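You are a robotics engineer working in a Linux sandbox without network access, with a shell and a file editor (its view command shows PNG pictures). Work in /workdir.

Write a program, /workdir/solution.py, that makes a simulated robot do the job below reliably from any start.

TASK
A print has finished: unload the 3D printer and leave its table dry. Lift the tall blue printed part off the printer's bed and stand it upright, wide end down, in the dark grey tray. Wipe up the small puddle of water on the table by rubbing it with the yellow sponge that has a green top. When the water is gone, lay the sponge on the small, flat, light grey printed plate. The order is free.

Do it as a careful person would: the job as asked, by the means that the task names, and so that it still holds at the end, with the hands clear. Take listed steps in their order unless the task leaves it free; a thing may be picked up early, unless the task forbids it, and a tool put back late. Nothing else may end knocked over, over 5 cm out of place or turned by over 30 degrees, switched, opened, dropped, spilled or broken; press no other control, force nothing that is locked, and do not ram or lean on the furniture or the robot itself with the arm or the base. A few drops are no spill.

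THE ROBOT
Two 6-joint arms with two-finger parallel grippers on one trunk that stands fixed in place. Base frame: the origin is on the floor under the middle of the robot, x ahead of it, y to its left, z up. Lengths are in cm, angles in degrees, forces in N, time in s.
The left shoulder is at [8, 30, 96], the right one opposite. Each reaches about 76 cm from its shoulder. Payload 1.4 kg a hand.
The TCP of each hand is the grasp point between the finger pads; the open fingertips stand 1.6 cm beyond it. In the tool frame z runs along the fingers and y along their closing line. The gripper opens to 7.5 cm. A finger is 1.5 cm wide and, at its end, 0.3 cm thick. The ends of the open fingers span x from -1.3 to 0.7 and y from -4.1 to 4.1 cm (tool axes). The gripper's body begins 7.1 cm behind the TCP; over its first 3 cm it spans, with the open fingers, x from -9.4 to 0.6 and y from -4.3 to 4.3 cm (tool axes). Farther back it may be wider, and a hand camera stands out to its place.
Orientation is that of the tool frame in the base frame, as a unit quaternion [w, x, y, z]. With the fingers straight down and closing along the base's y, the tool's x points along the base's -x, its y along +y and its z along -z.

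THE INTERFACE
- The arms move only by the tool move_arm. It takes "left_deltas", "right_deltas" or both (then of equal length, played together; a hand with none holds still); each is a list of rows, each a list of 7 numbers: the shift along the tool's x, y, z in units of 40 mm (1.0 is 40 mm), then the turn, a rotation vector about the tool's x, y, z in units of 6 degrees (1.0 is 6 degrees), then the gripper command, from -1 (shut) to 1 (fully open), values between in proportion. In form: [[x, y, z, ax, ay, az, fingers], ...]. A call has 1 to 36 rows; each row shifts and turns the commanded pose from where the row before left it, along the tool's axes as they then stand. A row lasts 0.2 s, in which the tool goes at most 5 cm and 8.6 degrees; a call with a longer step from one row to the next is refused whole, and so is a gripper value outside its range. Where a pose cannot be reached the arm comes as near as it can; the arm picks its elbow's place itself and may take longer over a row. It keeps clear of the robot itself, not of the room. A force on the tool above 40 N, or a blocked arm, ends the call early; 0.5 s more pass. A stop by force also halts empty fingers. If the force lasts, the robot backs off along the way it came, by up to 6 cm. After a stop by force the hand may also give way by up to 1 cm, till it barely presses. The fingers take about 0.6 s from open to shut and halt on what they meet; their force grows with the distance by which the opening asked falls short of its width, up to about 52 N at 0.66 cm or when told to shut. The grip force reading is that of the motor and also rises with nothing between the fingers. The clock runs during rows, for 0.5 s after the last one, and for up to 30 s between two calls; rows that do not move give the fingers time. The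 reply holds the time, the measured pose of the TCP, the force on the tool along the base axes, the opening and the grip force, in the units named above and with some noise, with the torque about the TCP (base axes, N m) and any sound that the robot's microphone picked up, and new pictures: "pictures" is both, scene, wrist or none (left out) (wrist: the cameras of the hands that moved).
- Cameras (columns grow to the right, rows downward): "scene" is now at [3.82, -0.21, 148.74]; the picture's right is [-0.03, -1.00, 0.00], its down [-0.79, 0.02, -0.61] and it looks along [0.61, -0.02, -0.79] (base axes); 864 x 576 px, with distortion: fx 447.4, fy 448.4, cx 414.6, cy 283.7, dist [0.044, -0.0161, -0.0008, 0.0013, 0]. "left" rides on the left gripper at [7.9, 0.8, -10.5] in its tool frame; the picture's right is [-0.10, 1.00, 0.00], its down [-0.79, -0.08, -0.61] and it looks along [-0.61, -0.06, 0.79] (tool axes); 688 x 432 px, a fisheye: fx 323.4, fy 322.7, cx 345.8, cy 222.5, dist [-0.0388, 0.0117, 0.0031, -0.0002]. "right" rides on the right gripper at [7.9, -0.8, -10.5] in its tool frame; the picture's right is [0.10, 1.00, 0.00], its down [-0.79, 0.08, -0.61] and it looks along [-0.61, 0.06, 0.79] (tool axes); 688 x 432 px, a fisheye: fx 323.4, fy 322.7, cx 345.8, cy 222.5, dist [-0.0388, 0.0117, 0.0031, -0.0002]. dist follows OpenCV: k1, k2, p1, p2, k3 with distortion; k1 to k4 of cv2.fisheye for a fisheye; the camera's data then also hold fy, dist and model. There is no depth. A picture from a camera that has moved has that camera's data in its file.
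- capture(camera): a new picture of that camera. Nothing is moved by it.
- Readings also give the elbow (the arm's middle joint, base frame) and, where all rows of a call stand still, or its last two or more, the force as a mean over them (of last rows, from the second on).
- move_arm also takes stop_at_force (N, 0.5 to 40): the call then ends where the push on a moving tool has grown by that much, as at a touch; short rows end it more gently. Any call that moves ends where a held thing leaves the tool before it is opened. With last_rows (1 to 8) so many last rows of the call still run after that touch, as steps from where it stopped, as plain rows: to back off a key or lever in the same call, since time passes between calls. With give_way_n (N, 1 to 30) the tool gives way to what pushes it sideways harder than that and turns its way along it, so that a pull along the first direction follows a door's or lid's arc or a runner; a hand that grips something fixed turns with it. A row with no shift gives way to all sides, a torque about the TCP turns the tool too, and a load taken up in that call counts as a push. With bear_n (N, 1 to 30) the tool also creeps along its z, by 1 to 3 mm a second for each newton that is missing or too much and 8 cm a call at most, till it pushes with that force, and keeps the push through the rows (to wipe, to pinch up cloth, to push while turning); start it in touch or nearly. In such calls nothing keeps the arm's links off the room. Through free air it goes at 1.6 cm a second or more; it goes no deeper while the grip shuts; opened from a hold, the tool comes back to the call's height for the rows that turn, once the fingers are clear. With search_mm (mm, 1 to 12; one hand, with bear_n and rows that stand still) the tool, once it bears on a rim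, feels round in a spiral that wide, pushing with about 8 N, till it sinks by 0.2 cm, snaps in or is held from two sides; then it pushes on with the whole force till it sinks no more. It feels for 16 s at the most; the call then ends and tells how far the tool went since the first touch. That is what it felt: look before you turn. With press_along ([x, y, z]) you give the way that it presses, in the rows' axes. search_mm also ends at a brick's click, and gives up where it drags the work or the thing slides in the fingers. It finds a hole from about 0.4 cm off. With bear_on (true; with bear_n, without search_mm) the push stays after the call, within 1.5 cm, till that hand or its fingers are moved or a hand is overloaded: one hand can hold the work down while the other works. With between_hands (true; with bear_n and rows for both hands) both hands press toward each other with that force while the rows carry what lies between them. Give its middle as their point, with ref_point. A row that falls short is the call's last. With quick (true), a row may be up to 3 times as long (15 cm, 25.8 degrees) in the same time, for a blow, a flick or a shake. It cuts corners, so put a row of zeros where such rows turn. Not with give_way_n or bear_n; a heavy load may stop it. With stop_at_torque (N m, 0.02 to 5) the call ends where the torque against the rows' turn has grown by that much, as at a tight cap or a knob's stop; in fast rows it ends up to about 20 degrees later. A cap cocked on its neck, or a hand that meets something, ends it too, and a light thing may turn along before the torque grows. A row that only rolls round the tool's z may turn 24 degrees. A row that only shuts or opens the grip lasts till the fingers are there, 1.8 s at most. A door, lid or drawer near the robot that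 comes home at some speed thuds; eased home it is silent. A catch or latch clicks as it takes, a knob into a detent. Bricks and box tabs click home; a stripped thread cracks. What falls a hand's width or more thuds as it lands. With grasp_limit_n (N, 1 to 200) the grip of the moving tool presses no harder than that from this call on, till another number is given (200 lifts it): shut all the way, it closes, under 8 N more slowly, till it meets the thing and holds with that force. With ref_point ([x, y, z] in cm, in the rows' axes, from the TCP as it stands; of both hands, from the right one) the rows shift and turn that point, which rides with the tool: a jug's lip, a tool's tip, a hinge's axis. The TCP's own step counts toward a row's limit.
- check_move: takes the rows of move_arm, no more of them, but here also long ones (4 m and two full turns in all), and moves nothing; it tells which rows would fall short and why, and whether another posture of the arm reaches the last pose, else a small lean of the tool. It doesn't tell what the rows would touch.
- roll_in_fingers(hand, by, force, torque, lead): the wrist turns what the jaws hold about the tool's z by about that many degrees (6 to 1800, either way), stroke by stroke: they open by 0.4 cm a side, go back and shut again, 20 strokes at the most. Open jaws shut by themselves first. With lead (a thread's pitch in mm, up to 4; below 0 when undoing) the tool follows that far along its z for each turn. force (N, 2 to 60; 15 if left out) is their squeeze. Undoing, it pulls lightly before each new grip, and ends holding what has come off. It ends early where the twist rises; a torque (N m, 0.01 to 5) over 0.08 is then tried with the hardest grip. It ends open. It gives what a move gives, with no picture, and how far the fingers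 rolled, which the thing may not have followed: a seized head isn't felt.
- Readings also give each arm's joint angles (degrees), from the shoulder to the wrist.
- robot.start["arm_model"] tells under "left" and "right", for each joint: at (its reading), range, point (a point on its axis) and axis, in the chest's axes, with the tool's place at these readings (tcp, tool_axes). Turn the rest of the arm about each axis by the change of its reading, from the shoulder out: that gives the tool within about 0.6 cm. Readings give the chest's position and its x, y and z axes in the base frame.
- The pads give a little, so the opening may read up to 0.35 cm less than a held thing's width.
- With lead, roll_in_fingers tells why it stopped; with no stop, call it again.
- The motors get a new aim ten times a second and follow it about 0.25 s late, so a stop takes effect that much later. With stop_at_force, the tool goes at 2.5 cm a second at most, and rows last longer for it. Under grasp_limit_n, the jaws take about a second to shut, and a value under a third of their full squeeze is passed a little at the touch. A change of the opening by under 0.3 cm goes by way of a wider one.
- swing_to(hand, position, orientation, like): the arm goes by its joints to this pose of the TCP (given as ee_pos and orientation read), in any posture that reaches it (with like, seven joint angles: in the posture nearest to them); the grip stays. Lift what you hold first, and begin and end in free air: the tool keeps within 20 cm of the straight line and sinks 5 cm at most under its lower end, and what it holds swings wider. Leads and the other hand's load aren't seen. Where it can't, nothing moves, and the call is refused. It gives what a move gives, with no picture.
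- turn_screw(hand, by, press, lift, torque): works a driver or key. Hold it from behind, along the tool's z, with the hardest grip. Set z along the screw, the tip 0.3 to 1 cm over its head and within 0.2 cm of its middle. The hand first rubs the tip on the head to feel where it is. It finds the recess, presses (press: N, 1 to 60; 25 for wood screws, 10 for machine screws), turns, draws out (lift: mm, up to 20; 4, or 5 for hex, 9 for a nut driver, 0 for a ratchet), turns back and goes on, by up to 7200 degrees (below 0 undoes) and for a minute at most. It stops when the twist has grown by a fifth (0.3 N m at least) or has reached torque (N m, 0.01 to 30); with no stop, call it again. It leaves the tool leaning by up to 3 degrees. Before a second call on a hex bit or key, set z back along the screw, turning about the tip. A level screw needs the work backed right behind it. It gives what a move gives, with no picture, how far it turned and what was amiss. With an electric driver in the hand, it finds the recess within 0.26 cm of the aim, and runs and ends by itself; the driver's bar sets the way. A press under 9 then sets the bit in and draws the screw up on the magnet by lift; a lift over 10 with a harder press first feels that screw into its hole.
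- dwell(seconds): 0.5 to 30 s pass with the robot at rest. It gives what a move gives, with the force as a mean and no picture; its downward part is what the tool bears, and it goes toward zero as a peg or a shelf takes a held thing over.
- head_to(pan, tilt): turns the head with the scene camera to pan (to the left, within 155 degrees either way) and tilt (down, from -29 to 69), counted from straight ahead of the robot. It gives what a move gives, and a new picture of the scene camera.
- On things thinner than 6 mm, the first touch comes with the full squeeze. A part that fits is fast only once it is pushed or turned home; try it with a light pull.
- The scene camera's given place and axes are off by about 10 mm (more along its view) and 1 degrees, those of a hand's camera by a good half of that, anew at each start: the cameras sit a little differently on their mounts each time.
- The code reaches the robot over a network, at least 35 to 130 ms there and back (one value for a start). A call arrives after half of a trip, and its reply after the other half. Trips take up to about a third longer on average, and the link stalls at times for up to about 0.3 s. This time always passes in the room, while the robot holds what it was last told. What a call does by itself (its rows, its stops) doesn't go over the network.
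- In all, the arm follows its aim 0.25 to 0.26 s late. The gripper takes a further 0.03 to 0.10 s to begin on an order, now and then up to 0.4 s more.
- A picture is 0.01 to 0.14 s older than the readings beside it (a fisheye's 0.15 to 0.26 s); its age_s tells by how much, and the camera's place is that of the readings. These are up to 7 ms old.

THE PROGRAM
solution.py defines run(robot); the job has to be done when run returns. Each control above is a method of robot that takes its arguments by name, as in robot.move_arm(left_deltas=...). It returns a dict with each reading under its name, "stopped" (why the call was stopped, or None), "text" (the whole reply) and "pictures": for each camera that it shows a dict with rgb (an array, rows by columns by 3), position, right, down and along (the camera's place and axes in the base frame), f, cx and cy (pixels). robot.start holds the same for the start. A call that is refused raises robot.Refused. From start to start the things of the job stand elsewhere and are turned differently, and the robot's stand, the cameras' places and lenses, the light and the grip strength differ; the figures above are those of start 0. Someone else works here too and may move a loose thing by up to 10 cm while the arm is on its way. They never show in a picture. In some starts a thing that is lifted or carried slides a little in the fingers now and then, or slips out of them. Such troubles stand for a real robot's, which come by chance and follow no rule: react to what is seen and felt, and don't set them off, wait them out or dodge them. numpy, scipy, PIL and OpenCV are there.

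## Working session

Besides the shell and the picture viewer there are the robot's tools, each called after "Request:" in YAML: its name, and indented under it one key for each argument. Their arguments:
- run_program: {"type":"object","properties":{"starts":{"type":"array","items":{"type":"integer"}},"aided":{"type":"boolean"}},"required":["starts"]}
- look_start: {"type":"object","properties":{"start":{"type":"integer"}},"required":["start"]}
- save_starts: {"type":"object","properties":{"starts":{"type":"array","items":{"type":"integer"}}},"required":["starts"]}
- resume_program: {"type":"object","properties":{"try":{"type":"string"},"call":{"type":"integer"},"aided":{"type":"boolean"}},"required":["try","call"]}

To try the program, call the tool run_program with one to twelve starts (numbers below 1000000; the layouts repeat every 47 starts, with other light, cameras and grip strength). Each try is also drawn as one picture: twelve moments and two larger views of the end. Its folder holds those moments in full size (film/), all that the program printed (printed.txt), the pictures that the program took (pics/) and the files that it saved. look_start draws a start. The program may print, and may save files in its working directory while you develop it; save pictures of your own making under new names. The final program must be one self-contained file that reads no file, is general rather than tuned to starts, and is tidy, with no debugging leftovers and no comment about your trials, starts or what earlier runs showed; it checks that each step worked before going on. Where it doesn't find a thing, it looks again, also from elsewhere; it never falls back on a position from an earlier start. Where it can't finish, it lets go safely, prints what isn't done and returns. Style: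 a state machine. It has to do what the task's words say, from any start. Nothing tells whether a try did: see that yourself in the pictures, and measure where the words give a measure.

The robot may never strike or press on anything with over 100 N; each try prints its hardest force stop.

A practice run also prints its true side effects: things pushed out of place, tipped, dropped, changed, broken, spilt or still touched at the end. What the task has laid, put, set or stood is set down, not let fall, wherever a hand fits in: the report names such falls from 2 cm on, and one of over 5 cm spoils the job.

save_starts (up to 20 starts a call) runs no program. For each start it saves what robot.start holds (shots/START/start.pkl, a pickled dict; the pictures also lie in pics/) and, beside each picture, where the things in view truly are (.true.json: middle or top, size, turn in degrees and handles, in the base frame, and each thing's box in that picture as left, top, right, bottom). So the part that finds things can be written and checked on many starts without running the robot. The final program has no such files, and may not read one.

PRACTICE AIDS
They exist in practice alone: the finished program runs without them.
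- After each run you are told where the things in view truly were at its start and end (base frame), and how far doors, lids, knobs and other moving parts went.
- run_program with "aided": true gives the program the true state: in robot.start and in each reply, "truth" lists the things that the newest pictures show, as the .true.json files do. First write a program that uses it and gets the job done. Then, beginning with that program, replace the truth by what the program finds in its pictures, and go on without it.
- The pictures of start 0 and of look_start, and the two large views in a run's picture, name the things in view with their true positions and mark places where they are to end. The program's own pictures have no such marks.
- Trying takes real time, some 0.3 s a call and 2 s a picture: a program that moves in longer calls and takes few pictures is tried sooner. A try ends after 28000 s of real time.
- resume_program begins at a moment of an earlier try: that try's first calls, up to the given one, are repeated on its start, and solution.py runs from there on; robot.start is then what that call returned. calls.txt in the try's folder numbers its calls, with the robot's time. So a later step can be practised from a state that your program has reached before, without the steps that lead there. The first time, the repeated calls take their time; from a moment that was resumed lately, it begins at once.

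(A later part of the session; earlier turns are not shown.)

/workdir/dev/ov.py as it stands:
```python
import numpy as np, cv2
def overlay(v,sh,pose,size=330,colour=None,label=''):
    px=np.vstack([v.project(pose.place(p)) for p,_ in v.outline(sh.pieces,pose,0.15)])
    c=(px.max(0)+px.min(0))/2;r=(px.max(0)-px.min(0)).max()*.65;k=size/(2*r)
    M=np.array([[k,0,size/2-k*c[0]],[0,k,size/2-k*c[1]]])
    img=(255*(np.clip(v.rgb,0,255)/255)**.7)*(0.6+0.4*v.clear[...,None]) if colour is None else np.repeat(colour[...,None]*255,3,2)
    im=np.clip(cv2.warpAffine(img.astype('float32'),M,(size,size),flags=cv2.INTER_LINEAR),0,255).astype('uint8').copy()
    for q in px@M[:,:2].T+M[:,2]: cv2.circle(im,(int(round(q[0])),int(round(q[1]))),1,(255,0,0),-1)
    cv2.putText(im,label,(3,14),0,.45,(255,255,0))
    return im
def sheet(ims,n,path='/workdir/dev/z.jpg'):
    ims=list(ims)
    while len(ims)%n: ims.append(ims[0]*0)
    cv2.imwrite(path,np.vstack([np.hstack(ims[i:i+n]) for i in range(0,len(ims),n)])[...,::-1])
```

```bash
cd /workdir; cat dev/p3_job.py; cat dev/harness.py
```

```text
# ---------------------------------------------------------------- choosing poses

def choose(candidates, merit):
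    return max(candidates, key=merit)


def lean_of(up):
    """The tool's lean at which this direction in tool axes points up."""
    return float(np.degrees(np.arctan2(-up[0], -up[2])))


def hand_pose(held, at, heading, lean):
    """The tool's pose that brings the middle of a held thing's underside to a point."""
    axes = tool_axes(heading, lean)
    return Pose(at - axes @ held.at, axes)


def rests_on(thing, support, shape, margin):
    offset = np.abs(support.local(thing.at)[:2])
    return bool(np.all(offset < np.array(shape.size[:2]) / 2 - margin)) and thing.tilt < 20


def plan_part_grip(arm, part):
    """The steepest grip on the stem that the arm reaches: a steep hand keeps its camera high."""
    point = part.place([0, 0, PART_GRIP_HEIGHT])
    heading = arm.heading_to(point)
    grips = [Pose(point - short * towards(heading), tool_axes(heading, lean))
             for lean in range(72, 101) for short in (0.0, 0.4)]
    return choose(grips, lambda grip: min(arm.leeway(grip), 0.7) - 0.03 * lean_of(grip.axes[2])
                  - 0.3 * flat_distance(grip.at, point))


def plan_lift(arm, rise):
    """A higher pose within reach, from which the part's foot swings out rather than back."""
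    ahead, lean = towards(arm.heading), lean_of(arm.pose.axes[2])

    def lifted(back, pitch):
        return Pose(arm.pose.at + rise * UP - back * ahead, turn(np.cross(ahead, UP) * pitch) @ arm.pose.axes)

    return lifted(*choose(product(np.arange(0, 2.1, 0.3), (0, 2, 4) if lean > 80 else (0,)),
                          lambda c: min(arm.leeway(lifted(*c)), 0.6) - 0.1 * c[0] - 0.02 * c[1]))


def plan_set_down(arm, held, things):
    """A pose that stands the part in the tray while the low hand camera clears the rim and the table."""
    tray = things[TRAY]
    edges = np.vstack([pose.place(shape.edges()) for shape, pose in things.items() if shape is not PART])

    def setting(along, twist, tip):
        spot = tray.place([along, 0, TRAY_FLOOR + PART.size[0] / 2 * np.sin(np.radians(tip))])
        return hand_pose(held, spot, arm.heading_to(spot) + twist, lean_of(held.axes[:, 2]) - tip)

    def merit(choice):
        along, twist, tip = choice
        pose = setting(*choice)
        camera = pose.place(HAND_CAMERA)
        gap = min(np.linalg.norm(edges - camera, axis=1).min(), camera[2] - TABLE_Z) - HAND_CAMERA_RADIUS
        nearer = (tray.axes[0, 0] * along) <= 0
        return (min(gap, 2.2) + 2 * min(arm.leeway(pose), 1.0) - 0.05 * tip - 0.003 * abs(twist)
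                - (0.07 if nearer else 0.3) * abs(along))

    choices = product((0, -1.5, 1.5, -3, 3), range(-30, 31, 10), range(0, 13, 3))
    return setting(*choose(choices, merit)).shifted(arm.height_error * UP)


def plan_sponge_grip(arm, sponge, goals):
    """A grip across the sponge, leaning as far as it takes to reach the places where it has to go."""
    point = sponge.place([0, 0, SPONGE_GRIP_HEIGHT])

    def gripping(lean, flip, skew):
        return Pose(point, tool_axes(sponge.yaw + flip + skew, lean))

    def merit(choice):
        lean, _, skew = choice
        grip = gripping(*choice)
        poses = [grip, grip.shifted(-8 * grip.axes[:, 2])]
        poses += [Pose(at_height(goal, TABLE_Z + 7), tool_axes(arm.heading_to(goal), lean)) for goal in goals]
        return min(*map(arm.leeway, poses), 2.0) - 0.04 * abs(lean - 32) - 0.12 * abs(skew)

    return gripping(*choose(product(range(24, 47, 2), (0, 180), (0, -8, 8, -16, 16)), merit))


def plan_wipe(arm, held, table, water, part):
    """The hand's path: down on the dry table beside the water, across it, then to and fro."""
    middle, lean = water.mean(axis=0), lean_of(held.axes[:, 2])
    footprint = SPONGE.edges(1.5) * [1, 1, 0]

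    def room(at, heading):
        return min(table.at(table.room, Pose.upright(at, heading).place(footprint)).min(),
                   arm.freedom(hand_pose(held, at, heading, lean), part))

    def beside(heading, side):
        way = towards(heading + side)
        return middle + way * (((water - middle) @ way).max() + (footprint @ towards(side)).max() + 1.0)

    def merit(choice):
        twist, side = choice
        heading = arm.heading_to(middle) + twist
        rooms = [room(at, heading) for at in np.linspace(beside(heading, side), middle, 3)]
        return min(*rooms, 2.5) - 0.01 * abs(twist) + 0.3 * abs(np.sin(np.radians(side)))

    twist, side = choose(product((0, -15, 15, -30, 30), range(0, 360, 45)), merit)
    heading = arm.heading_to(middle) + twist
    strokes = [-5.0 * towards(side)] + [np.array([x, y, 0]) for x in (0, -2.2, 2.2, 0) for y in (-4.8, 4.8)]
    path = [beside(heading, side)]
    for stroke in strokes:
        ends = [middle + share * turn(UP * heading) @ stroke for share in (1.0, 0.8, 0.6, 0.4)]
        path.append(next((end for end in ends if room(end, heading) > 0.3), middle))
    return [hand_pose(held, at + arm.height_error * UP, heading, lean) for at in path]


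def plan_lay(arm, held, plate, part):
    """A pose that lays the sponge on the plate, as nearly along it as the arm allows."""
    spot = plate.place([0, 0, PLATE.size[2]])

    def laying(skew):
        return hand_pose(held, spot, plate.yaw + skew, lean_of(held.axes[:, 2]))

    def merit(skew):
        pose = laying(skew)
        return min(arm.freedom(pose, part), arm.leeway(pose.shifted(4 * UP)), 1.5) - 0.02 * abs(wrap(skew, 180))

    return laying(choose(range(-180, 180, 6), merit))


# ---------------------------------------------------------------- the job

class State(Enum):
    PREPARE = auto()
    SURVEY = auto()
    GRASP_PART = auto()
    LIFT_PART = auto()
    SET_PART = auto()
    GRASP_SPONGE = auto()
    CHECK_WATER = auto()
    WIPE = auto()
    LAY_SPONGE = auto()
    RECOVER = auto()
    FINISHED = auto()


class Job:
    """Each state has a method of its name, which returns the next state or raises StepFailed."""

    def __init__(self, robot):
        self.robot = robot
        self.left, self.right = self.arms = Arm(robot, "left"), Arm(robot, "right")
        self.head = Head(robot, self.arms)
        self.visits = Counter()
        self.things = {}        # shape -> pose, as last seen
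        self.held = None        # the pose in tool axes of what is being carried
        self.view = None        # the last picture of the whole table, and its map
        self.table = None
        self.puddle = None      # where the water was first seen
        self.water = None       # the points that were wet at the last look
        self.undone = ["nothing has been done"]

    def run(self):
        state = State.PREPARE
        while state is not State.FINISHED:
            self.visits[state] += 1
            try:
                state = getattr(self, state.name.lower())()
            except (StepFailed, self.robot.Refused) as trouble:
                print(f"{state.name} failed: {trouble}")
                state = State.RECOVER if self.visits[State.RECOVER] < 5 * ATTEMPTS else State.FINISHED
        print("Not done: " + "; ".join(self.undone) + "." if self.undone else "The job is done.")

    def may_try(self, state):
        return self.visits[state] < ATTEMPTS

    # -------- seeing

    def look_round(self, wanted):
        """Finds the things and the water; turns the head to look again while something wanted is missing."""
        plate, self.things = self.things.get(PLATE), {}
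        for angles in HEAD_ANGLES:
            view = self.head.look(angles)
            found = self.find_things(view, plate)
            table = TableMap(view, found)
            self.things = {**found, **self.things}
            if angles == HEAD_ANGLES[0] or self.puddle is None:
                self.view, self.table = view, table
                self.water = table.water(PUDDLE_AREA) if self.puddle is None else table.water(DROP_AREA, self.puddle)
            if self.puddle is None and self.water is not None:
                self.puddle = self.water.mean(axis=0)
            if self.puddle is not None and all(shape in self.things for shape in wanted):
                return

    def find_things(self, view, last_plate):
        """A plate that the sponge covers keeps the place where it was last seen."""
        part = find_part(view)
        sponge = None if self.right.holding else find_flat(view, SPONGE)
        for shape, pose in ((PART, part), (SPONGE, sponge)):
            if pose:
                view.hide(view.silhouette(shape.pieces, pose), 2)
        tray, plate = find_flat(view, TRAY), find_flat(view, PLATE)
        if sponge and not plate and last_plate and flat_distance(sponge.at, last_plate.at) < 8:
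            plate = last_plate
        if sponge and plate and flat_distance(sponge.at, plate.at) < 5:
            middle = view.project(sponge.place([0, 0, SPONGE.size[2] / 2]))
            base = TABLE_Z + PLATE.size[2]
            sponge = Pose(at_height(view.on_level(middle, base + SPONGE.size[2] / 2), base), sponge.axes)
        return {shape: pose for shape, pose in zip((PART, SPONGE, TRAY, PLATE), (part, sponge, tray, plate)) if pose}

    def feel_and_see(self, arm, shape):
        """Checks that the thing is still in the hand, and measures how it lies there."""
        if not arm.holding:
            raise StepFailed(f"the {shape.name} is not in the hand")
        view = arm.look()
        slack = (1.5, 0.2, 0.4, 2, 10, 2) if shape is PART else (1.0, 0.3, 1.0, 0, 0, 0)
        pose = best_fit(view, shape, shape.colour(view), [arm.pose @ self.held], slack, 24, arm.pose)
        if pose and (shape is PART or np.linalg.norm(arm.pose.local(pose.at) - self.held.at) > 1.2):
            self.held = arm.pose.inverse() @ pose
        return view

    # -------- states

    def prepare(self):
        for arm in self.arms:
            arm.calibrate()
        return State.SURVEY

    def survey(self):
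        """With the hands out of the way, sees what is left to do."""
        for arm in self.arms:
            arm.go_aside(21, 56, 60, 20)
        self.look_round((PART, TRAY, SPONGE, PLATE))
        part, tray, sponge, plate = (self.things.get(shape) for shape in (PART, TRAY, SPONGE, PLATE))
        standing = part and tray and part.at[2] < BED_Z - 4 and rests_on(part, tray, TRAY, 2.5)
        laid = sponge and plate and rests_on(sponge, plate, PLATE, 1.5)
        checks = {"the blue part does not stand in the tray": standing,
                  "the water was not found": self.puddle is not None,
                  "the table is still wet": self.water is None,
                  "the sponge does not lie on the plate": laid}
        self.undone = [fault for fault, good in checks.items() if not good]
        if not standing and part and tray and self.may_try(State.GRASP_PART):
            return State.GRASP_PART
        to_wipe = self.water is not None and self.may_try(State.WIPE)
        if sponge and (to_wipe or (plate and not laid)) and self.may_try(State.GRASP_SPONGE):
            return State.GRASP_SPONGE
        return State.FINISHED

    def grasp_part(self):
        """Closes in on the stem by stages, measuring it anew at each."""
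        arm, part = self.left, self.things[PART]
        arm.go_aside(34, 33, 0, 40)
        distances = [17.0, 8.0, 0.0]
        for _ in range(8):
            grip = plan_part_grip(arm, part)
            arm.reach(grip.shifted(-distances[0] * towards(arm.heading_to(grip.at))),
                      *((FAST, 1.5) if distances[0] > 10 else (SLOW, 0.4)))
            seen = measure_part(arm.look(), part)
            if not seen:
                raise StepFailed("the hand camera does not see the blue part")
            point = seen.place([0, 0, PART_GRIP_HEIGHT])
            error = np.linalg.norm(point - part.place([0, 0, PART_GRIP_HEIGHT]))
            part = Pose.upright(point - PART_GRIP_HEIGHT * UP)
            if error < 0.7 + distances[0] / 4:
                distances.pop(0)
            if not distances:
                arm.shut(PART_GRIP_FORCE)
                self.held = arm.pose.inverse() @ seen
                arm.height_error = seen.at[2] - self.things[PART].at[2]
                return State.LIFT_PART
        raise StepFailed("the hand did not get round the blue part")

    def lift_part(self):
        """Lifts the part clear of the bed's clips before drawing it out of the printer."""
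        arm = self.left
        self.feel_and_see(arm, PART)
        start = (arm.pose @ self.held).at[2]
        for rise in (5.0, 1.5, 1.5):
            arm.move(plan_lift(arm, rise), speed=SLOW)
            self.feel_and_see(arm, PART)
            if (arm.pose @ self.held).at[2] > start + 2.8:
                if start > BED_Z - 4:
                    arm.shift(-14 * towards(arm.heading))
                return State.SET_PART
        raise StepFailed("the blue part did not come up")

    def set_part(self):
        """Carries the part low till it hangs over the tray as that lies now, and lowers it till it stands."""
        arm = self.left
        for _ in range(5):
            self.feel_and_see(arm, PART)
            self.see_tray()
            goal = plan_set_down(arm, self.held, self.things)
            above = goal.shifted(5.0 * UP)
            if np.linalg.norm(above.at - arm.pose.at) < 2.5:
                break
            if arm.pose.at[2] > above.at[2] + 3:
                arm.shift(UP * (above.at[2] + 1 - arm.pose.at[2]))
            arm.reach(above, tolerance=1.0)
        else:
            raise StepFailed("the part did not get over the tray")
        arm.reach(goal.shifted(4.0 * UP), SLOW, 0.7)
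        if arm.touch_down(goal.at[2]) > 1.4:
            arm.shift(6 * UP)
            raise StepFailed("the part came to rest above the tray's floor")
        arm.let_go()
        arm.shift(3 * UP - 3 * towards(arm.heading), 3 * UP - 8 * towards(arm.heading))
        arm.go_aside(34, 33, 0, 40)
        return State.SURVEY

    def see_tray(self):
        """Finds the tray relative to the part in the hand."""
        for angles in HEAD_ANGLES:
            view = self.head.look(angles)
            part = (self.left.pose @ self.held).shifted(-self.left.height_error * UP)
            seen = best_fit(view, PART, PART.colour(view), [part], (3, 3, 0, 3, 3, 0), 18)
            if seen:
                self.head.learn(PART, view, seen, part)
            view.hide(view.silhouette(PART.pieces, part), 3)
            tray = find_flat(view, TRAY, expected=self.things[TRAY])
            if tray:
                self.things[TRAY] = tray
                return
            self.left.shift(8 * towards(self.left.heading + 135))
        raise StepFailed("the tray is not in sight")

    def grasp_sponge(self):
        """Closes in on the sponge by stages, measuring it anew at each."""
        arm, sponge = self.right, self.things[SPONGE]
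        goals = [self.things[PLATE].at] if PLATE in self.things else []
        if self.water is not None:
            goals.append(self.puddle + 2 * towards(arm.heading_to(self.puddle)))
        distances = [12.0, 6.0]
        for _ in range(6):
            grip = plan_sponge_grip(arm, sponge, goals)
            arm.reach(arm.stand_off(grip, -distances[0] * grip.axes[:, 2]),
                      *((FAST, 1.5) if distances[0] > 10 else (SLOW, 0.5)))
            seen = find_flat(arm.look(), SPONGE, area_round(sponge.at, 18), sponge.at[2], sponge)
            if not seen:
                raise StepFailed("the hand camera does not see the sponge")
            if flat_distance(seen.at, sponge.at) < distances[0] / 3:
                distances.pop(0)
            sponge = Pose.upright(seen.at, seen.yaw)
            if not distances:
                break
        else:
            raise StepFailed("the hand did not get over the sponge")
        if flat_distance(sponge.at, self.things[SPONGE].at) < 3.0 and self.visits[State.GRASP_SPONGE] == 1:
            self.head.learn(SPONGE, self.view, self.things[SPONGE], at_table(sponge))
        arm.reach(plan_sponge_grip(arm, sponge, goals), SLOW)
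        self.held = arm.pose.inverse() @ sponge
        arm.height_error = sponge.at[2] - self.things[SPONGE].at[2]
        arm.shut(SPONGE_GRIP_FORCE)
        arm.shift(6 * UP)
        self.feel_and_see(arm, SPONGE)
        return State.CHECK_WATER

    def check_water(self):
        arm = self.right
        arm.go_aside(32, 40, 15, lean_of(self.held.axes[:, 2]))
        self.feel_and_see(arm, SPONGE)
        self.look_round((PLATE,))
        if self.water is not None and self.may_try(State.WIPE):
            return State.WIPE
        return State.LAY_SPONGE

    def wipe(self):
        arm = self.right
        path = plan_wipe(arm, self.held, self.table, self.water, self.things.get(PART))
        arm.move(Pose(at_height(path[0].at, TRAVEL_Z - 1), path[0].axes))
        arm.reach(path[0].shifted(2.5 * UP), tolerance=0.6)
        arm.touch_down(path[0].at[2])
        arm.shift(*np.diff([pose.at for pose in path], axis=0), speed=6.0)
        arm.shift(8 * UP)
        return State.CHECK_WATER

    def lay_sponge(self):
        """Measures the plate with the hand camera, past the sponge, and lowers the sponge on to it."""
        arm, plate = self.right, self.things.get(PLATE)
        if not plate:
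            raise StepFailed("the plate is not in sight")
        for _ in range(4):
            goal = plan_lay(arm, self.held, plate, self.things.get(PART))
            arm.reach(arm.stand_off(goal, 8 * UP - 4 * towards(bearing(goal.axes[:, 2]))), FAST, 1.5)
            view = self.feel_and_see(arm, SPONGE)
            view.hide(view.silhouette(SPONGE.pieces, arm.pose @ self.held), 8)
            seen = find_flat(view, PLATE, area_round(plate.at, 18), expected=plate)
            if not seen:
                raise StepFailed("the hand camera does not see the plate")
            moved = flat_distance(seen.at, plate.at) > 3.5
            plate = Pose.upright(seen.at, seen.yaw)
            if not moved:
                break
        goal = plan_lay(arm, self.held, plate, self.things.get(PART))
        arm.reach(goal.shifted(2.5 * UP), tolerance=0.5)
        arm.touch_down(goal.at[2])
        arm.shift(SINK_STEP * UP, speed=SLOW)
        arm.let_go()
        arm.shift(-8 * arm.pose.axes[:, 2])
        return State.SURVEY

    def recover(self):
        """Takes up the work again with what is still in a hand; clears an empty hand away."""
        if self.left.holding and self.may_try(State.SET_PART):
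            return State.SET_PART
        if self.right.holding and self.may_try(State.LAY_SPONGE):
            return State.CHECK_WATER
        for arm in self.arms:
            if arm.pose.at[0] > 26:
                arm.open()
                arm.shift(2 * UP - 8 * arm.pose.axes[:, 2])
                arm.go_aside(34, 33, 0, 40)
        return State.SURVEY


def at_table(pose):
    return Pose(at_height(pose.at, TABLE_Z), pose.axes)


def run(robot):
    Job(robot).run()


# ======== development harness (not part of the final program)
import pickle as _pickle, time as _time, traceback as _tb, contextlib as _cl
np.set_printoptions(precision=2, suppress=True, linewidth=200)
_LOG = []
_STATE = ['']
_TRUTH = {}
_NAMES = {"blue part": 'blue printed part', "tray": 'finished parts tray', "sponge": 'sponge', "plate": 'grey printed plate'}


class _Proxy:
    def __init__(s, robot):
        s._r = robot; s.start = robot.start; s.Refused = robot.Refused; s.n = 0
        _LOG.append(('start', robot.start))

    def __getattr__(s, name):
        f = getattr(s._r, name)

        def call(**kw):
            r = f(**kw); s.n += 1
            for t in r.get('truth') or []: _TRUTH[t['name']] = t
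            q = dict(r); q['pictures'] = {c: {**p, 'rgb': cv2.imencode('.png', np.ascontiguousarray(p['rgb']))[1]} for c, p in (r.get('pictures') or {}).items()}
            q['kw'] = kw; q['call'] = name
            _LOG.append((_STATE[0], q))
            side = 'left' if 'left_deltas' in kw else 'right' if 'right_deltas' in kw else None
            if side:
                w, x, y, z = r[side + '_orientation']; R = Rotation.from_quat([x, y, z, w]).as_matrix()
                d = np.array(kw[side + '_deltas'])
                print(f"  #{s.n} t={r['time']} {side[0]} n={len(d)} d={np.linalg.norm(d[:, :3].sum(0)) * 4:.1f} at={np.array(r[side + '_ee_pos'])} hd={bearing(R[:, 1]) - 90:.0f} lean={lean_of(R[2]):.1f} w={r[side + '_width']} F={r[side + '_wrist_force']} {'PIC' if q['pictures'] else ''} {r['stopped'] or ''}" + (' | ' + ' '.join(l for l in r['text'].split('\n') if 'sound' in l.lower() or 'heard' in l.lower()) if 'sound' in r['text'].lower() or 'heard' in r['text'].lower() else ''))
            else:
                print(f"  #{s.n} t={r.get('time')} {name} {kw}")
            return r
        return call


def _wrap():
    g = globals()
    bf = g['best_fit']

    def best_fit_logged(view, shape, colour, guesses, *a, **k):
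        p = bf(view, shape, colour, guesses, *a, **k)
        t = _TRUTH.get(_NAMES[shape.name])
        tt = f" truth {t['centre']} {t.get('yaw', '')} {t.get('tilt', '')}" if t else ''
        if p is None: print(f"    fit {shape.name} {'hand' if view.fisheye else 'head'}: NONE of {len(guesses)}{tt}")
        else:
            sc = agreement(view, shape, colour, p)
            print(f"    fit {shape.name} {'hand' if view.fisheye else 'head'}: mid {p.place([0, 0, shape.size[2] / 2])} yaw {p.yaw:.0f} tilt {rotvec(swing(UP, p.axes[:, 2]))[:2].round(1)} agr {sc[0]:.2f}/{sc[1]:.2f}{tt}")
        _LOG[-1][1].setdefault('fits', []).append((shape.name, view.fisheye, None if p is None else (p.at, p.axes), (view.pose.at, view.pose.axes), np.packbits(view.clear), [(q.at, q.axes) for q in guesses]))
        return p
    g['best_fit'] = best_fit_logged
    td = Arm.touch_down

    def td_logged(self, z):
        d = td(self, z); print(f'    touch {d:.2f} above expected, height_error {self.height_error:.2f}'); return d
    Arm.touch_down = td_logged
    for st in State:
        if hasattr(Job, st.name.lower()):
            def mk(f, n):
                def h(self):
                    _STATE[0] = n; print('==', n)
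                    out = f(self)
                    if n == 'PREPARE': print('    corr', [a.pose.axes.T @ a.look().given.axes @ a.camera_correction.at for a in self.arms] if 0 else [a.camera_correction.at for a in self.arms])
                    if n in ('SURVEY', 'CHECK_WATER'): print('    water', None if self.water is None else (self.water.mean(0), len(self.water) * CELL ** 2), self.undone if n == 'SURVEY' else '', 'headcorr', self.head.correction.at, rotvec(self.head.correction.axes))
                    if self.held is not None and n not in ('SURVEY', 'RECOVER'): print(f'    held at {self.held.at} lean {lean_of(self.held.axes[:, 2]):.1f}')
                    return out
                return h
            setattr(Job, st.name.lower(), mk(getattr(Job, st.name.lower()), st.name))


_wrap()
_run = run


def run(robot):
    try:
        with open('trace.txt', 'w') as f, _cl.redirect_stdout(f):
            _run(_Proxy(robot))
    except Exception:
        _tb.print_exc(); print(_tb.format_exc())
    finally:
        _pickle.dump(_LOG, open('log.pkl', 'wb'))
        lines = open('trace.txt').read().split('\n')
        print(' '.join(l[3:] if l.startswith('==') else '\n' + l + '\n' for l in lines if l and not l.startswith(' ')))
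```

```bash
cd /workdir; cat dev/lg.py; cat dev/t7.py; cut -c1-190 runs/008_start5/trace.txt | grep -v "n=1 d=0.0" | head -150
```

```text
import sys,pickle,glob,cv2,numpy as np
from sol import *
from ov import overlay,sheet
np.set_printoptions(precision=2,suppress=True,linewidth=200)
SH={s.name:s for s in(PART,TRAY,SPONGE,PLATE)}
def load(run):
    L=pickle.load(open(sorted(glob.glob(f'/workdir/runs/{run}*'))[0]+'/log.pkl','rb'))
    for tag,r in L[1:]:
        for p in r['pictures'].values(): p['rgb']=cv2.imdecode(p['rgb'],-1)
    return L
def toolof(r,side):
    w,x,y,z=r[side+'_orientation'];return Pose(np.array(r[side+'_ee_pos']),Rotation.from_quat([x,y,z,w]).as_matrix())
def viewof(r,f=None):
    cam=list(r['pictures'])[0];v=View(r['pictures'][cam])
    if f is None and r.get('fits'): f=r['fits'][0]
    if f is not None:
        v.pose=Pose(*f[3]);v.clear=np.unpackbits(f[4])[:v.clear.size].reshape(v.clear.shape)
    return v
def full(r,sc=.6,label=''):
    v=viewof(r,r['fits'][-1] if r.get('fits') else None)
    im=(255*(np.clip(v.rgb,0,255)/255)**.8*(0.65+.35*v.clear[...,None])).astype('uint8').copy()
    for f in r.get('fits',[]):
        if f[2] is not None:
            p=Pose(*f[2]);v.pose=Pose(*f[3])
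            for pts,_ in v.outline(SH[f[0]].pieces,p,.3):
                for q in v.project(p.place(pts)): cv2.circle(im,(int(round(q[0])),int(round(q[1]))),1,(255,0,0),-1)
    im=cv2.resize(im,(int(864*sc),int(560*sc)),interpolation=cv2.INTER_AREA);cv2.putText(im,label,(4,16),0,.5,(255,255,0));return im
if __name__=='__main__':
    ims=[]
    for arg in sys.argv[2:]:
        run,ks=arg.split(':');L=load(run)
        ks=[int(k) for k in ks.split(',')] if ks[0].isdigit() else [k for k,(t,r) in enumerate(L) if t==ks and r['pictures']]
        ims+=[full(L[k][1],float(sys.argv[1]),f'{run} #{k} {L[k][0]}') for k in ks]
    sheet(ims,max(1,int(1.85/float(sys.argv[1]))))
from sol import *
from kin import Kin,start,truth
from t1 import ids,tyaw
import time
np.set_printoptions(precision=2,suppress=True,linewidth=200)
class R: pass
r=R();r.start=start(0)
L,A=Arm(r,'left'),Arm(r,'right');K=Kin(start(0),'right')
rng=np.random.default_rng(0);bad=0
for k in range(150):
    p=Pose(rng.uniform([25,-55,92],[70,10,110]),tool_axes(rng.uniform(-100,120),rng.uniform(0,95)))
    q,e=K.ik(p.at,p.axes);l=A.leeway(p)
    if (l>0.3 and e>0.1) or (l<-0.3 and e<0.05): print('mismatch',p.at,l,e,q)
for i in ids:
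    T=truth(i);g=lambda n,z:Pose.upright(at_height(T[n]['centre'],z),tyaw(T[n]) if n!='blue printed part' else 0)
    th={PART:g('blue printed part',98.9),TRAY:g('finished parts tray',90),SPONGE:g('sponge',90),PLATE:g('grey printed plate',90)}
    t0=time.time()
    grip=plan_part_grip(L,th[PART]);held=grip.inverse()@th[PART]
    L.pose=grip;lf=plan_lift(L,5)
    sd=plan_set_down(L,held,th);pp=sd@held;cam=sd.place(HAND_CAMERA)
    edges=np.vstack([pose.place(shape.edges()) for shape,pose in th.items() if shape is not PART]);gap=min(np.linalg.norm(edges-cam,axis=1).min(),cam[2]-90)-1.9
    W=at_height(th[PART].at+[-23,-45.5,0],90)
    sg=plan_sponge_grip(A,th[SPONGE],[th[PLATE].at,W+2*towards(A.heading_to(W))]);hs=sg.inverse()@th[SPONGE]
    ly=plan_lay(A,hs,th[PLATE]);hd=lambda p:bearing(p.axes[:,1])-90
    hov=ly.shifted(8*UP-4*ly.axes[:,1]@turn(90*UP))
    print(f"{i:2d} lean {lean_of(grip.axes[2]):.0f} lw {L.leeway(grip):.1f} lift {flat_distance(lf.at,grip.at):.1f}/{lean_of(lf.axes[2])-lean_of(grip.axes[2]):.0f} lw {L.leeway(lf):.1f} | set along {th[TRAY].local(pp.at)[0]:4.1f} tw {wrap(hd(sd)-L.heading_to(pp.at)):3.0f} tip {pp.tilt:2.0f} gap {gap:.1f} lw {L.leeway(sd):.1f} front {th[PART].at[0]-5.6-sd.at[0]:4.1f} | sp lean {lean_of(sg.axes[2]):.0f} skew {wrap(hd(sg)-th[SPONGE].yaw,180):3.0f} rel {wrap(hd(sg)-A.heading_to(sg.at)):3.0f} lw {A.leeway(sg):.1f} {A.leeway(sg.shifted(-12*sg.axes[:,2])):.1f} | lay skew {wrap(hd(ly)-th[PLATE].yaw,180):3.0f} lw {A.leeway(ly):.1f} {A.leeway(hov):.1f} {time.time()-t0:.1f}s")
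== PREPARE
  #2 t=2.2 l n=4 d=10.0 at=[ 28.97  40.08 102.9 ] hd=0 lean=11.3 w=7.51 F=[5.4, 0.8, 4.1]  
  #4 t=4.8 r n=6 d=17.4 at=[ 29.93 -30.35 103.1 ] hd=0 lean=11.6 w=7.51 F=[-0.4, 0.0, -0.1]  
  #6 t=6.9 r n=4 d=9.7 at=[ 28.73 -39.57 102.99] hd=-1 lean=11.9 w=7.51 F=[-1.7, 1.9, -2.1]  
    corr [array([-0.51, -0.03, -0.15]), array([ 0.2 , -0.36,  0.61])]
== SURVEY
  #8 t=10.1 l n=9 d=17.0 at=[ 21.13  55.55 102.65] hd=59 lean=19.2 w=7.51 F=[-2.3, -4.4, -2.9]  
  #9 t=12.4 r n=9 d=17.4 at=[ 21.46 -55.88 102.99] hd=-59 lean=19.5 w=7.51 F=[-2.0, 3.4, -3.1]  
  #10 t=13.5 head_to {'pan': 0, 'tilt': 47}
    fit blue part head: mid [ 74.8   33.89 105.8 ] yaw 0 tilt [-0. -0.] agr 0.75/1.00 truth [76.0, 33.9, 105.8] -90.0 0
    fit sponge head: mid [ 49.85 -38.19  91.6 ] yaw 106 tilt [-0. -0.] agr 0.83/1.00 truth [48.4, -37.6, 91.6]  
    fit tray head: mid [58.57 26.29 91.4 ] yaw 72 tilt [-0.  0.] agr 0.87/1.00 truth [58.6, 26.1, 91.4] -108.0 0
    fit plate head: mid [40.66  2.81 90.7 ] yaw 7 tilt [-0.  0.] agr 0.94/1.00 truth [40.4, 3.0, 90.7] -174.0 0
    water (array([ 52.61, -10.04,  90.  ]), 28.1875) ['the blue part does not stand in the tray', 'the table is still wet', 'the sponge does not lie on the plate'] headcorr [0. 0. 0.] [0. 0.
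== GRASP_PART
  #11 t=16.8 l n=9 d=24.9 at=[ 34.07  33.22 103.27] hd=1 lean=40.1 w=7.51 F=[-0.1, 0.9, 2.2]  
  #12 t=19.0 l n=8 d=24.3 at=[ 57.43  33.14 109.54] hd=3 lean=75.2 w=7.51 F=[-7.8, -0.1, -3.1]  
    fit blue part hand: mid [ 77.26  33.34 104.  ] yaw 0 tilt [2.1 4.1] agr 0.87/1.00 truth [76.0, 33.9, 105.8] -90.0 0
  #14 t=23.6 l n=16 d=12.2 at=[ 69.67  32.85 108.97] hd=3 lean=81.6 w=7.51 F=[-8.0, 0.0, -1.4]  
  #15 t=24.4 l n=1 d=0.7 at=[ 69.71  32.88 109.04] hd=3 lean=81.9 w=7.51 F=[-1.8, 0.1, 0.9]  
  #16 t=25.1 l n=1 d=0.8 at=[ 69.64  32.81 108.2 ] hd=3 lean=81.1 w=7.51 F=[0.5, 0.4, 2.0]  
    fit blue part hand: mid [ 76.79  33.78 104.46] yaw 0 tilt [2.6 1.2] agr 0.93/1.00 truth [76.0, 33.9, 105.8] -90.0 0
  #18 t=28.6 l n=10 d=7.3 at=[ 76.98  33.37 108.52] hd=3 lean=80.0 w=7.51 F=[-10.5, -1.1, -2.0]  
    fit blue part hand: mid [ 76.67  34.28 104.68] yaw 0 tilt [2.4 1.9] agr 0.93/1.00 truth [76.0, 33.9, 105.8] -90.0 0
  #20 t=32.1 l n=8 d=0.0 at=[ 77.08  33.42 108.44] hd=3 lean=79.8 w=3.03 F=[-3.2, 0.2, -0.5]  
    held at [10.58  1.14  1.32] lean 81.5
== LIFT_PART
    fit blue part hand: mid [ 76.51  33.56 104.67] yaw 1 tilt [1.3 3.3] agr 0.94/0.69 truth [76.1, 33.1, 105.8] -91.0 1
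  #22 t=35.0 l n=7 d=5.4 at=[ 75.48  33.24 109.83] hd=3 lean=75.9 w=3.03 F=[4.9, -0.7, -1.8]  
    fit blue part hand: mid [ 74.68  33.33 106.1 ] yaw 1 tilt [1.  7.3] agr 0.95/0.69 truth [74.3, 33.0, 107.1] -91.0 4
  #24 t=37.2 l n=3 d=1.9 at=[ 74.21  33.27 112.81] hd=3 lean=77.9 w=3.03 F=[16.5, 1.1, 3.9]  
    fit blue part hand: mid [ 73.49  33.33 108.97] yaw 1 tilt [0.9 7.4] agr 0.95/0.70 truth [73.1, 33.0, 110.1] -91.0 2
  #26 t=40.3 l n=8 d=14.0 at=[ 59.87  32.59 112.57] hd=3 lean=76.9 w=3.03 F=[6.6, 0.1, 2.4]  
    held at [10.75  0.27  0.7 ] lean 85.2
== SET_PART
    fit blue part hand: mid [ 59.14  32.65 108.74] yaw 1 tilt [1.1 9.1] agr 0.97/0.71 truth [58.7, 32.4, 110.0] -91.0 3
  #28 t=42.2 head_to {'pan': 0, 'tilt': 47}
    fit blue part head: mid [ 58.75  32.44 109.85] yaw 1 tilt [0.4 7.5] agr 0.88/0.43 truth [58.7, 32.4, 110.0] -91.0 3
    fit tray head: mid [58.81 26.39 91.4 ] yaw 73 tilt [-0.  0.] agr 0.87/1.00 truth [58.6, 26.1, 91.4] -108.0 0
  #29 t=43.8 l n=4 d=6.5 at=[ 59.94  32.53 107.37] hd=3 lean=78.0 w=3.03 F=[1.4, -0.5, 1.8]  
  #30 t=45.3 l n=4 d=6.9 at=[ 59.1   26.24 104.83] hd=-4 lean=86.1 w=3.03 F=[2.7, 0.2, 1.4]  
    fit blue part hand: mid [ 58.96  26.36 100.96] yaw -6 tilt [ 1.  -1.6] agr 0.95/0.70 truth [58.4, 26.1, 102.3] -98.0 6
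  #32 t=47.2 head_to {'pan': 0, 'tilt': 47}
    fit blue part head: NONE of 1 truth [58.4, 26.1, 102.3] -98.0 6
    fit tray head: mid [58.86 26.47 91.4 ] yaw 72 tilt [-0.  0.] agr 0.86/0.52 truth [58.6, 26.1, 91.4] -108.0 0
  #33 t=48.2 l n=1 d=0.7 at=[ 59.04  26.19 104.26] hd=-3 lean=85.3 w=3.03 F=[-2.1, 1.1, 0.3]  
  #34 t=49.0 l n=1 d=0.6 at=[ 59.03  26.2  103.52] hd=-4 lean=84.6 w=3.03 F=[-2.9, 0.5, 2.0]  
  #35 t=49.7 l n=1 d=0.6 at=[ 58.99  26.2  102.73] hd=-4 lean=84.5 w=3.03 F=[-0.1, 1.3, 2.6]  
  #36 t=50.5 l n=1 d=0.6 at=[ 59.03  26.17 102.16] hd=-4 lean=84.5 w=3.03 F=[1.3, 0.6, 2.3]  
  #37 t=51.2 l n=1 d=0.6 at=[ 59.01  26.19 101.58] hd=-4 lean=84.5 w=3.03 F=[0.7, 0.7, 1.5]  
  #38 t=52.0 l n=1 d=0.6 at=[ 59.09  26.2  101.02] hd=-4 lean=84.5 w=3.03 F=[0.3, 0.4, 1.7]  
  #39 t=52.7 l n=1 d=0.6 at=[ 59.03  26.2  100.35] hd=-4 lean=84.5 w=3.03 F=[1.8, 0.1, 1.0]  
  #40 t=53.5 l n=1 d=0.6 at=[ 59.14  26.27 100.05] hd=-3 lean=84.8 w=3.03 F=[0.1, 1.1, 2.8]  
  #41 t=54.2 l n=1 d=0.6 at=[ 59.19  26.29 100.04] hd=-3 lean=85.8 w=3.03 F=[-2.9, 0.6, 2.6]  
    touch 0.02 above expected, height_error -1.11
  #42 t=55.7 l n=4 d=0.0 at=[ 59.22  26.26 100.07] hd=-3 lean=86.0 w=4.03 F=[0.0, 0.0, 2.3]  
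  #43 t=57.3 l n=4 d=0.0 at=[ 59.22  26.28 100.06] hd=-3 lean=86.0 w=7.51 F=[-1.3, 0.6, 1.5]  
  #44 t=59.4 l n=8 d=12.5 at=[ 48.52  27.02 105.75] hd=-4 lean=86.1 w=7.51 F=[2.8, -0.8, -1.8]  
  #45 t=61.4 l n=7 d=15.6 at=[ 33.65  32.85 102.66] hd=0 lean=39.7 w=7.51 F=[1.0, -1.3, -0.7]  
    held at [10.7   0.24  0.78] lean 84.5
== SURVEY
  #46 t=63.7 l n=9 d=25.3 at=[ 21.14  55.8  103.37] hd=59 lean=20.0 w=7.51 F=[-1.5, -6.3, -6.0]  
  #47 t=64.8 head_to {'pan': 0, 'tilt': 47}
    fit blue part head: mid [59.78 26.31 96.9 ] yaw 0 tilt [-0. -0.] agr 0.86/1.00 truth [59.5, 25.9, 97.3] -95.0 0
    fit sponge head: mid [ 50.04 -38.19  91.6 ] yaw 105 tilt [-0. -0.] agr 0.82/1.00 truth [48.4, -37.6, 91.6]  
    fit tray head: mid [58.82 26.4  91.4 ] yaw 72 tilt [-0.  0.] agr 0.85/0.76 truth [58.6, 26.1, 91.4] -108.0 0
    fit plate head: mid [40.83  2.86 90.7 ] yaw 7 tilt [-0.  0.] agr 0.94/1.00 truth [40.4, 3.0, 90.7] -174.0 0
    water (array([ 52.84, -10.02,  90.  ]), 28.25) ['the table is still wet', 'the sponge does not lie on the plate'] headcorr [-0.01 -0.07 -0.05] [ 0.09 -0.03  0.04]
== GRASP_SPONGE
  #48 t=68.6 r n=12 d=35.6 at=[ 48.59 -33.07 101.14] hd=-75 lean=34.1 w=7.51 F=[-8.6, -2.6, -4.1]  
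    fit sponge hand: mid [ 48.31 -36.76  91.97] yaw 106 tilt [3.7 1.2] agr 0.95/1.00 truth [48.4, -37.6, 91.6]  
  #50 t=71.2 r n=5 d=3.3 at=[ 47.48 -33.53  97.58] hd=-74 lean=32.5 w=7.51 F=[5.3, 1.9, 1.5]  
  #51 t=71.9 r n=1 d=0.6 at=[ 47.46 -33.65  98.06] hd=-74 lean=31.7 w=7.51 F=[8.1, 1.8, 2.6]  
    fit sponge hand: mid [ 48.21 -37.06  91.84] yaw 106 tilt [3.2 0.5] agr 0.92/1.00 truth [48.4, -37.6, 91.6]  
  #53 t=75.1 r n=8 d=6.1 at=[ 48.16 -36.95  93.87] hd=-74 lean=32.3 w=7.51 F=[0.6, 1.4, 2.2]  
  #54 t=76.1 r n=2 d=0.9 at=[ 48.12 -36.95  92.5 ] hd=-74 lean=31.8 w=7.51 F=[-4.2, -0.2, -1.0]  
  #55 t=76.8 r n=1 d=0.4 at=[ 48.22 -37.    92.72] hd=-74 lean=31.9 w=7.51 F=[-4.0, 0.4, -1.0]  
  #56 t=81.6 r n=8 d=0.0 at=[ 48.28 -37.1   92.81] hd=-74 lean=32.2 w=3.66 F=[1.8, 0.9, 1.2]  
  #57 t=83.4 r n=4 d=6.0 at=[ 48.18 -37.05  98.64] hd=-74 lean=32.0 w=3.37 F=[-4.2, -0.1, -2.3]  
    fit sponge hand: mid [ 48.33 -37.62  96.77] yaw 106 tilt [-0.2  0.2] agr 0.88/0.67 truth [48.3, -37.7, 97.1]  
    held at [ 1.34 -0.01  2.09] lean 31.9
== CHECK_WATER
  #59 t=85.2 r n=2 d=3.3 at=[ 48.11 -37.08 102.14] hd=-74 lean=32.2 w=3.37 F=[-8.4, -0.4, -4.5]  
  #60 t=87.6 r n=9 d=15.7 at=[ 32.39 -40.17 103.43] hd=-15 lean=32.1 w=3.37 F=[3.7, 0.4, 2.2]  
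    fit sponge hand: mid [ 32.96 -40.34 101.59] yaw 165 tilt [ 0.1 -0.1] agr 0.89/0.67 truth [33.0, -40.3, 101.9]  
  #62 t=89.5 head_to {'pan': 0, 'tilt': 47}
    fit blue part head: mid [59.39 26.44 96.9 ] yaw 0 tilt [ 0. -0.] agr 0.88/1.00 truth [59.5, 25.9, 97.3] -95.0 0
    fit tray head: mid [58.46 26.61 91.4 ] yaw 72 tilt [-0.  0.] agr 0.85/0.76 truth [58.6, 26.1, 91.4] -108.0 0
    fit plate head: mid [40.2   3.34 90.7 ] yaw 6 tilt [-0.  0.] agr 0.94/1.00 truth [40.4, 3.0, 90.7] -174.0 0
    water (array([51.72, -9.46, 90.  ]), 27.0)  headcorr [-0.1   0.17  0.04] [-0.26 -0.2   0.95]
    held at [ 1.34 -0.01  2.09] lean 31.9
== WIPE
  #63 t=92.7 r n=11 d=32.1 at=[ 54.68 -16.41 102.04] hd=24 lean=32.3 w=3.37 F=[-7.7, -1.7, -4.3]  
  #64 t=94.1 r n=4 d=6.8 at=[ 54.82 -16.57  94.43] hd=24 lean=30.5 w=3.37 F=[10.8, 2.4, 2.7]  
  #65 t=95.1 r n=2 d=0.8 at=[ 54.89 -16.51  94.99] hd=24 lean=31.5 w=3.37 F=[0.6, 0.4, -0.9]  
  #66 t=95.8 r n=1 d=0.6 at=[ 54.87 -16.58  94.45] hd=24 lean=31.6 w=3.37 F=[4.3, 1.6, 1.2]  
  #67 t=96.6 r n=1 d=0.6 at=[ 54.8  -16.59  93.83] hd=24 lean=31.4 w=3.37 F=[6.3, 2.0, 1.7]  
  #68 t=97.3 r n=1 d=0.6 at=[ 54.97 -16.57  93.55] hd=24 lean=31.9 w=3.37 F=[5.6, 1.0, 2.2]  
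  #69 t=98.1 r n=1 d=0.6 at=[ 55.07 -16.48  93.24] hd=24 lean=32.3 w=3.37 F=[4.0, 1.0, 2.9]  
  #70 t=98.8 r n=1 d=0.6 at=[ 55.11 -16.45  93.06] hd=24 lean=33.0 w=3.37 F=[5.3, 2.1, 3.3]  
    touch 0.34 above expected, height_error 0.24
  #71 t=106.6 r n=36 d=4.5 at=[ 51.95 -12.67  93.17] hd=25 lean=34.0 w=3.37 F=[8.2, 4.0, 3.3]  
  #72 t=114.3 r n=36 d=2.0 at=[ 54.11 -12.14  93.18] hd=25 lean=34.4 w=3.37 F=[9.2, 2.7, 3.0]  
  #73 t=116.3 r n=7 d=8.4 at=[50.61 -5.29 93.17] hd=24 lean=34.2 w=3.37 F=[-3.7, -3.7, -1.2]  
  #74 t=117.8 r n=5 d=8.0 at=[ 50.25  -5.24 100.73] hd=24 lean=32.9 w=3.37 F=[-9.0, -6.6, -6.0]  
    held at [ 1.34 -0.01  2.09] lean 31.9
== CHECK_WATER
  #75 t=118.5 r n=1 d=1.3 at=[ 50.38  -5.33 101.96] hd=24 lean=32.9 w=3.37 F=[-7.5, -5.4, -6.0]  
  #76 t=121.8 r n=13 d=38.5 at=[ 32.35 -39.86 102.93] hd=-15 lean=31.5 w=3.37 F=[4.5, -2.3, 4.1]  
    fit sponge hand: mid [ 32.88 -40.   101.04] yaw 165 tilt [0.2 0.5] agr 0.89/0.67 truth [32.9, -40.0, 101.4]  
  #78 t=123.7 head_to {'pan': 0, 'tilt': 47}
    fit blue part head: mid [59.39 26.44 96.9 ] yaw 0 tilt [ 0. -0.] agr 0.88/1.00 truth [59.5, 25.9, 97.3] -95.0 0
    fit tray head: mid [58.46 26.61 91.4 ] yaw 72 tilt [-0.  0.] agr 0.85/0.76 truth [58.6, 26.1, 91.4] -108.0 0
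    fit plate head: mid [40.19  3.34 90.7 ] yaw 6 tilt [-0.  0.] agr 0.94/1.00 truth [40.4, 3.0, 90.7] -174.0 0
    water None  headcorr [-0.1   0.17  0.04] [-0.26 -0.2   0.95]
    held at [1.29 0.02 3.29] lean 31.9
== LAY_SPONGE
  #79 t=127.7 r n=14 d=42.5 at=[ 34.94   2.97 102.66] hd=6 lean=31.9 w=3.37 F=[-4.6, -8.5, -6.3]  
    fit sponge hand: mid [ 35.58   3.08 100.79] yaw -174 tilt [0.5 0.1] agr 0.89/0.67 truth [35.8, 3.0, 101.0]  
    fit plate hand: mid [40.81  3.08 89.88] yaw 5 tilt [-0.1 -0.1] agr 0.95/0.47 truth [40.4, 3.0, 90.7] -174.0 0
  #81 t=130.1 r n=5 d=8.0 at=[40.31  3.04 97.18] hd=5 lean=32.3 w=3.37 F=[-1.6, -1.7, 0.0]  
  #82 t=131.0 r n=1 d=0.6 at=[40.12  2.86 96.05] hd=5 lean=31.6 w=3.37 F=[-6.2, -6.5, -4.2]  
  #83 t=131.9 r n=1 d=0.5 at=[40.23  3.12 96.65] hd=5 lean=32.0 w=3.37 F=[1.1, 1.3, -0.1]  
  #84 t=132.7 r n=1 d=0.6 at=[40.31  3.18 96.4 ] hd=5 lean=32.1 w=3.37 F=[0.9, 1.7, 2.4]  
  #85 t=133.4 r n=1 d=0.6 at=[40.27  3.06 95.63] hd=5 lean=31.9 w=3.37 F=[-0.3, 0.7, 0.8]  
  #86 t=134.2 r n=1 d=0.6 at=[40.27  3.13 95.22] hd=5 lean=32.0 w=3.37 F=[1.3, 1.0, 1.6]  
  #87 t=134.9 r n=1 d=0.6 at=[40.34  3.23 94.82] hd=5 lean=32.2 w=3.37 F=[0.5, 1.2, 1.6]  
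  #88 t=135.7 r n=1 d=0.6 at=[40.46  3.28 94.44] hd=5 lean=32.5 w=3.37 F=[2.1, 3.1, 4.6]  
  #89 t=136.4 r n=1 d=0.6 at=[40.58  3.36 94.24] hd=5 lean=32.9 w=3.37 F=[3.1, 4.0, 5.4]  
    touch 0.18 above expected, height_error 0.24
  #90 t=137.2 r n=1 d=0.6 at=[40.55  3.35 94.32] hd=5 lean=33.1 w=3.37 F=[0.6, 0.8, 3.2]  
  #91 t=138.7 r n=4 d=0.0 at=[40.54  3.31 94.24] hd=5 lean=33.1 w=4.48 F=[2.9, 3.6, 2.8]  
  #92 t=140.7 r n=4 d=0.0 at=[40.57  3.36 94.27] hd=5 lean=33.2 w=7.47 F=[1.7, 2.0, 1.9]  
  #93 t=142.2 r n=5 d=8.0 at=[36.18  2.51 99.77] hd=5 lean=31.0 w=7.47 F=[-2.2, -3.3, -4.2]  
    held at [1.29 0.02 3.29] lean 31.9
== SURVEY
  #94 t=143.2 r n=2 d=2.2 at=[ 36.15   2.54 102.81] hd=5 lean=31.9 w=7.47 F=[-2.5, -3.8, -2.3]  
  #95 t=147.6 r n=19 d=57.3 at=[ 20.53 -55.46 103.04] hd=-60 lean=19.9 w=7.47 F=[-2.8, 5.1, -5.4]  
  #96 t=148.7 head_to {'pan': 0, 'tilt': 47}
    fit blue part head: mid [59.38 26.44 96.9 ] yaw 0 tilt [ 0. -0.] agr 0.88/1.00 truth [59.5, 25.9, 97.3] -95.0 0
    fit sponge head: mid [41.9   3.64 91.6 ] yaw 9 tilt [ 0. -0.] agr 0.85/1.00 truth [41.2, 3.4, 93.0]  
    fit tray head: mid [58.46 26.61 91.4 ] yaw 71 tilt [-0.  0.] agr 0.85/0.76 truth [58.6, 26.1, 91.4] -108.0 0
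    fit plate head: NONE of 2 truth [40.4, 3.0, 90.7] -174.0 0
    water None [] headcorr [-0.1   0.17  0.04] [-0.26 -0.2   0.95]
The job is done.
```

```bash
cd /workdir; ls runs/008_start5 runs/008_start5/film; cat runs/008_start5/printed.txt | head -40; cat shots/0/*.true.json 2>/dev/null | head -5; ls shots/0 shots/0/pics
```

```text
runs/008_start5:
calls.txt
film
film.png
log.pkl
pics
printed.txt
solution.py
trace.txt

runs/008_start5/film:
00_0s.png
01_12s.png
02_24s.png
03_37s.png
04_47s.png
05_65s.png
06_77s.png
07_95s.png
08_114s.png
09_124s.png
10_148s.png
11_149s.png
PREPARE SURVEY GRASP_PART LIFT_PART SET_PART SURVEY GRASP_SPONGE CHECK_WATER WIPE CHECK_WATER LAY_SPONGE SURVEY 
The job is done.

shots/0:
pics
start.pkl

shots/0/pics:
000_left.json
000_left.png
000_left.true.json
000_right.json
000_right.png
000_right.true.json
000_scene.json
000_scene.png
000_scene.true.json
```

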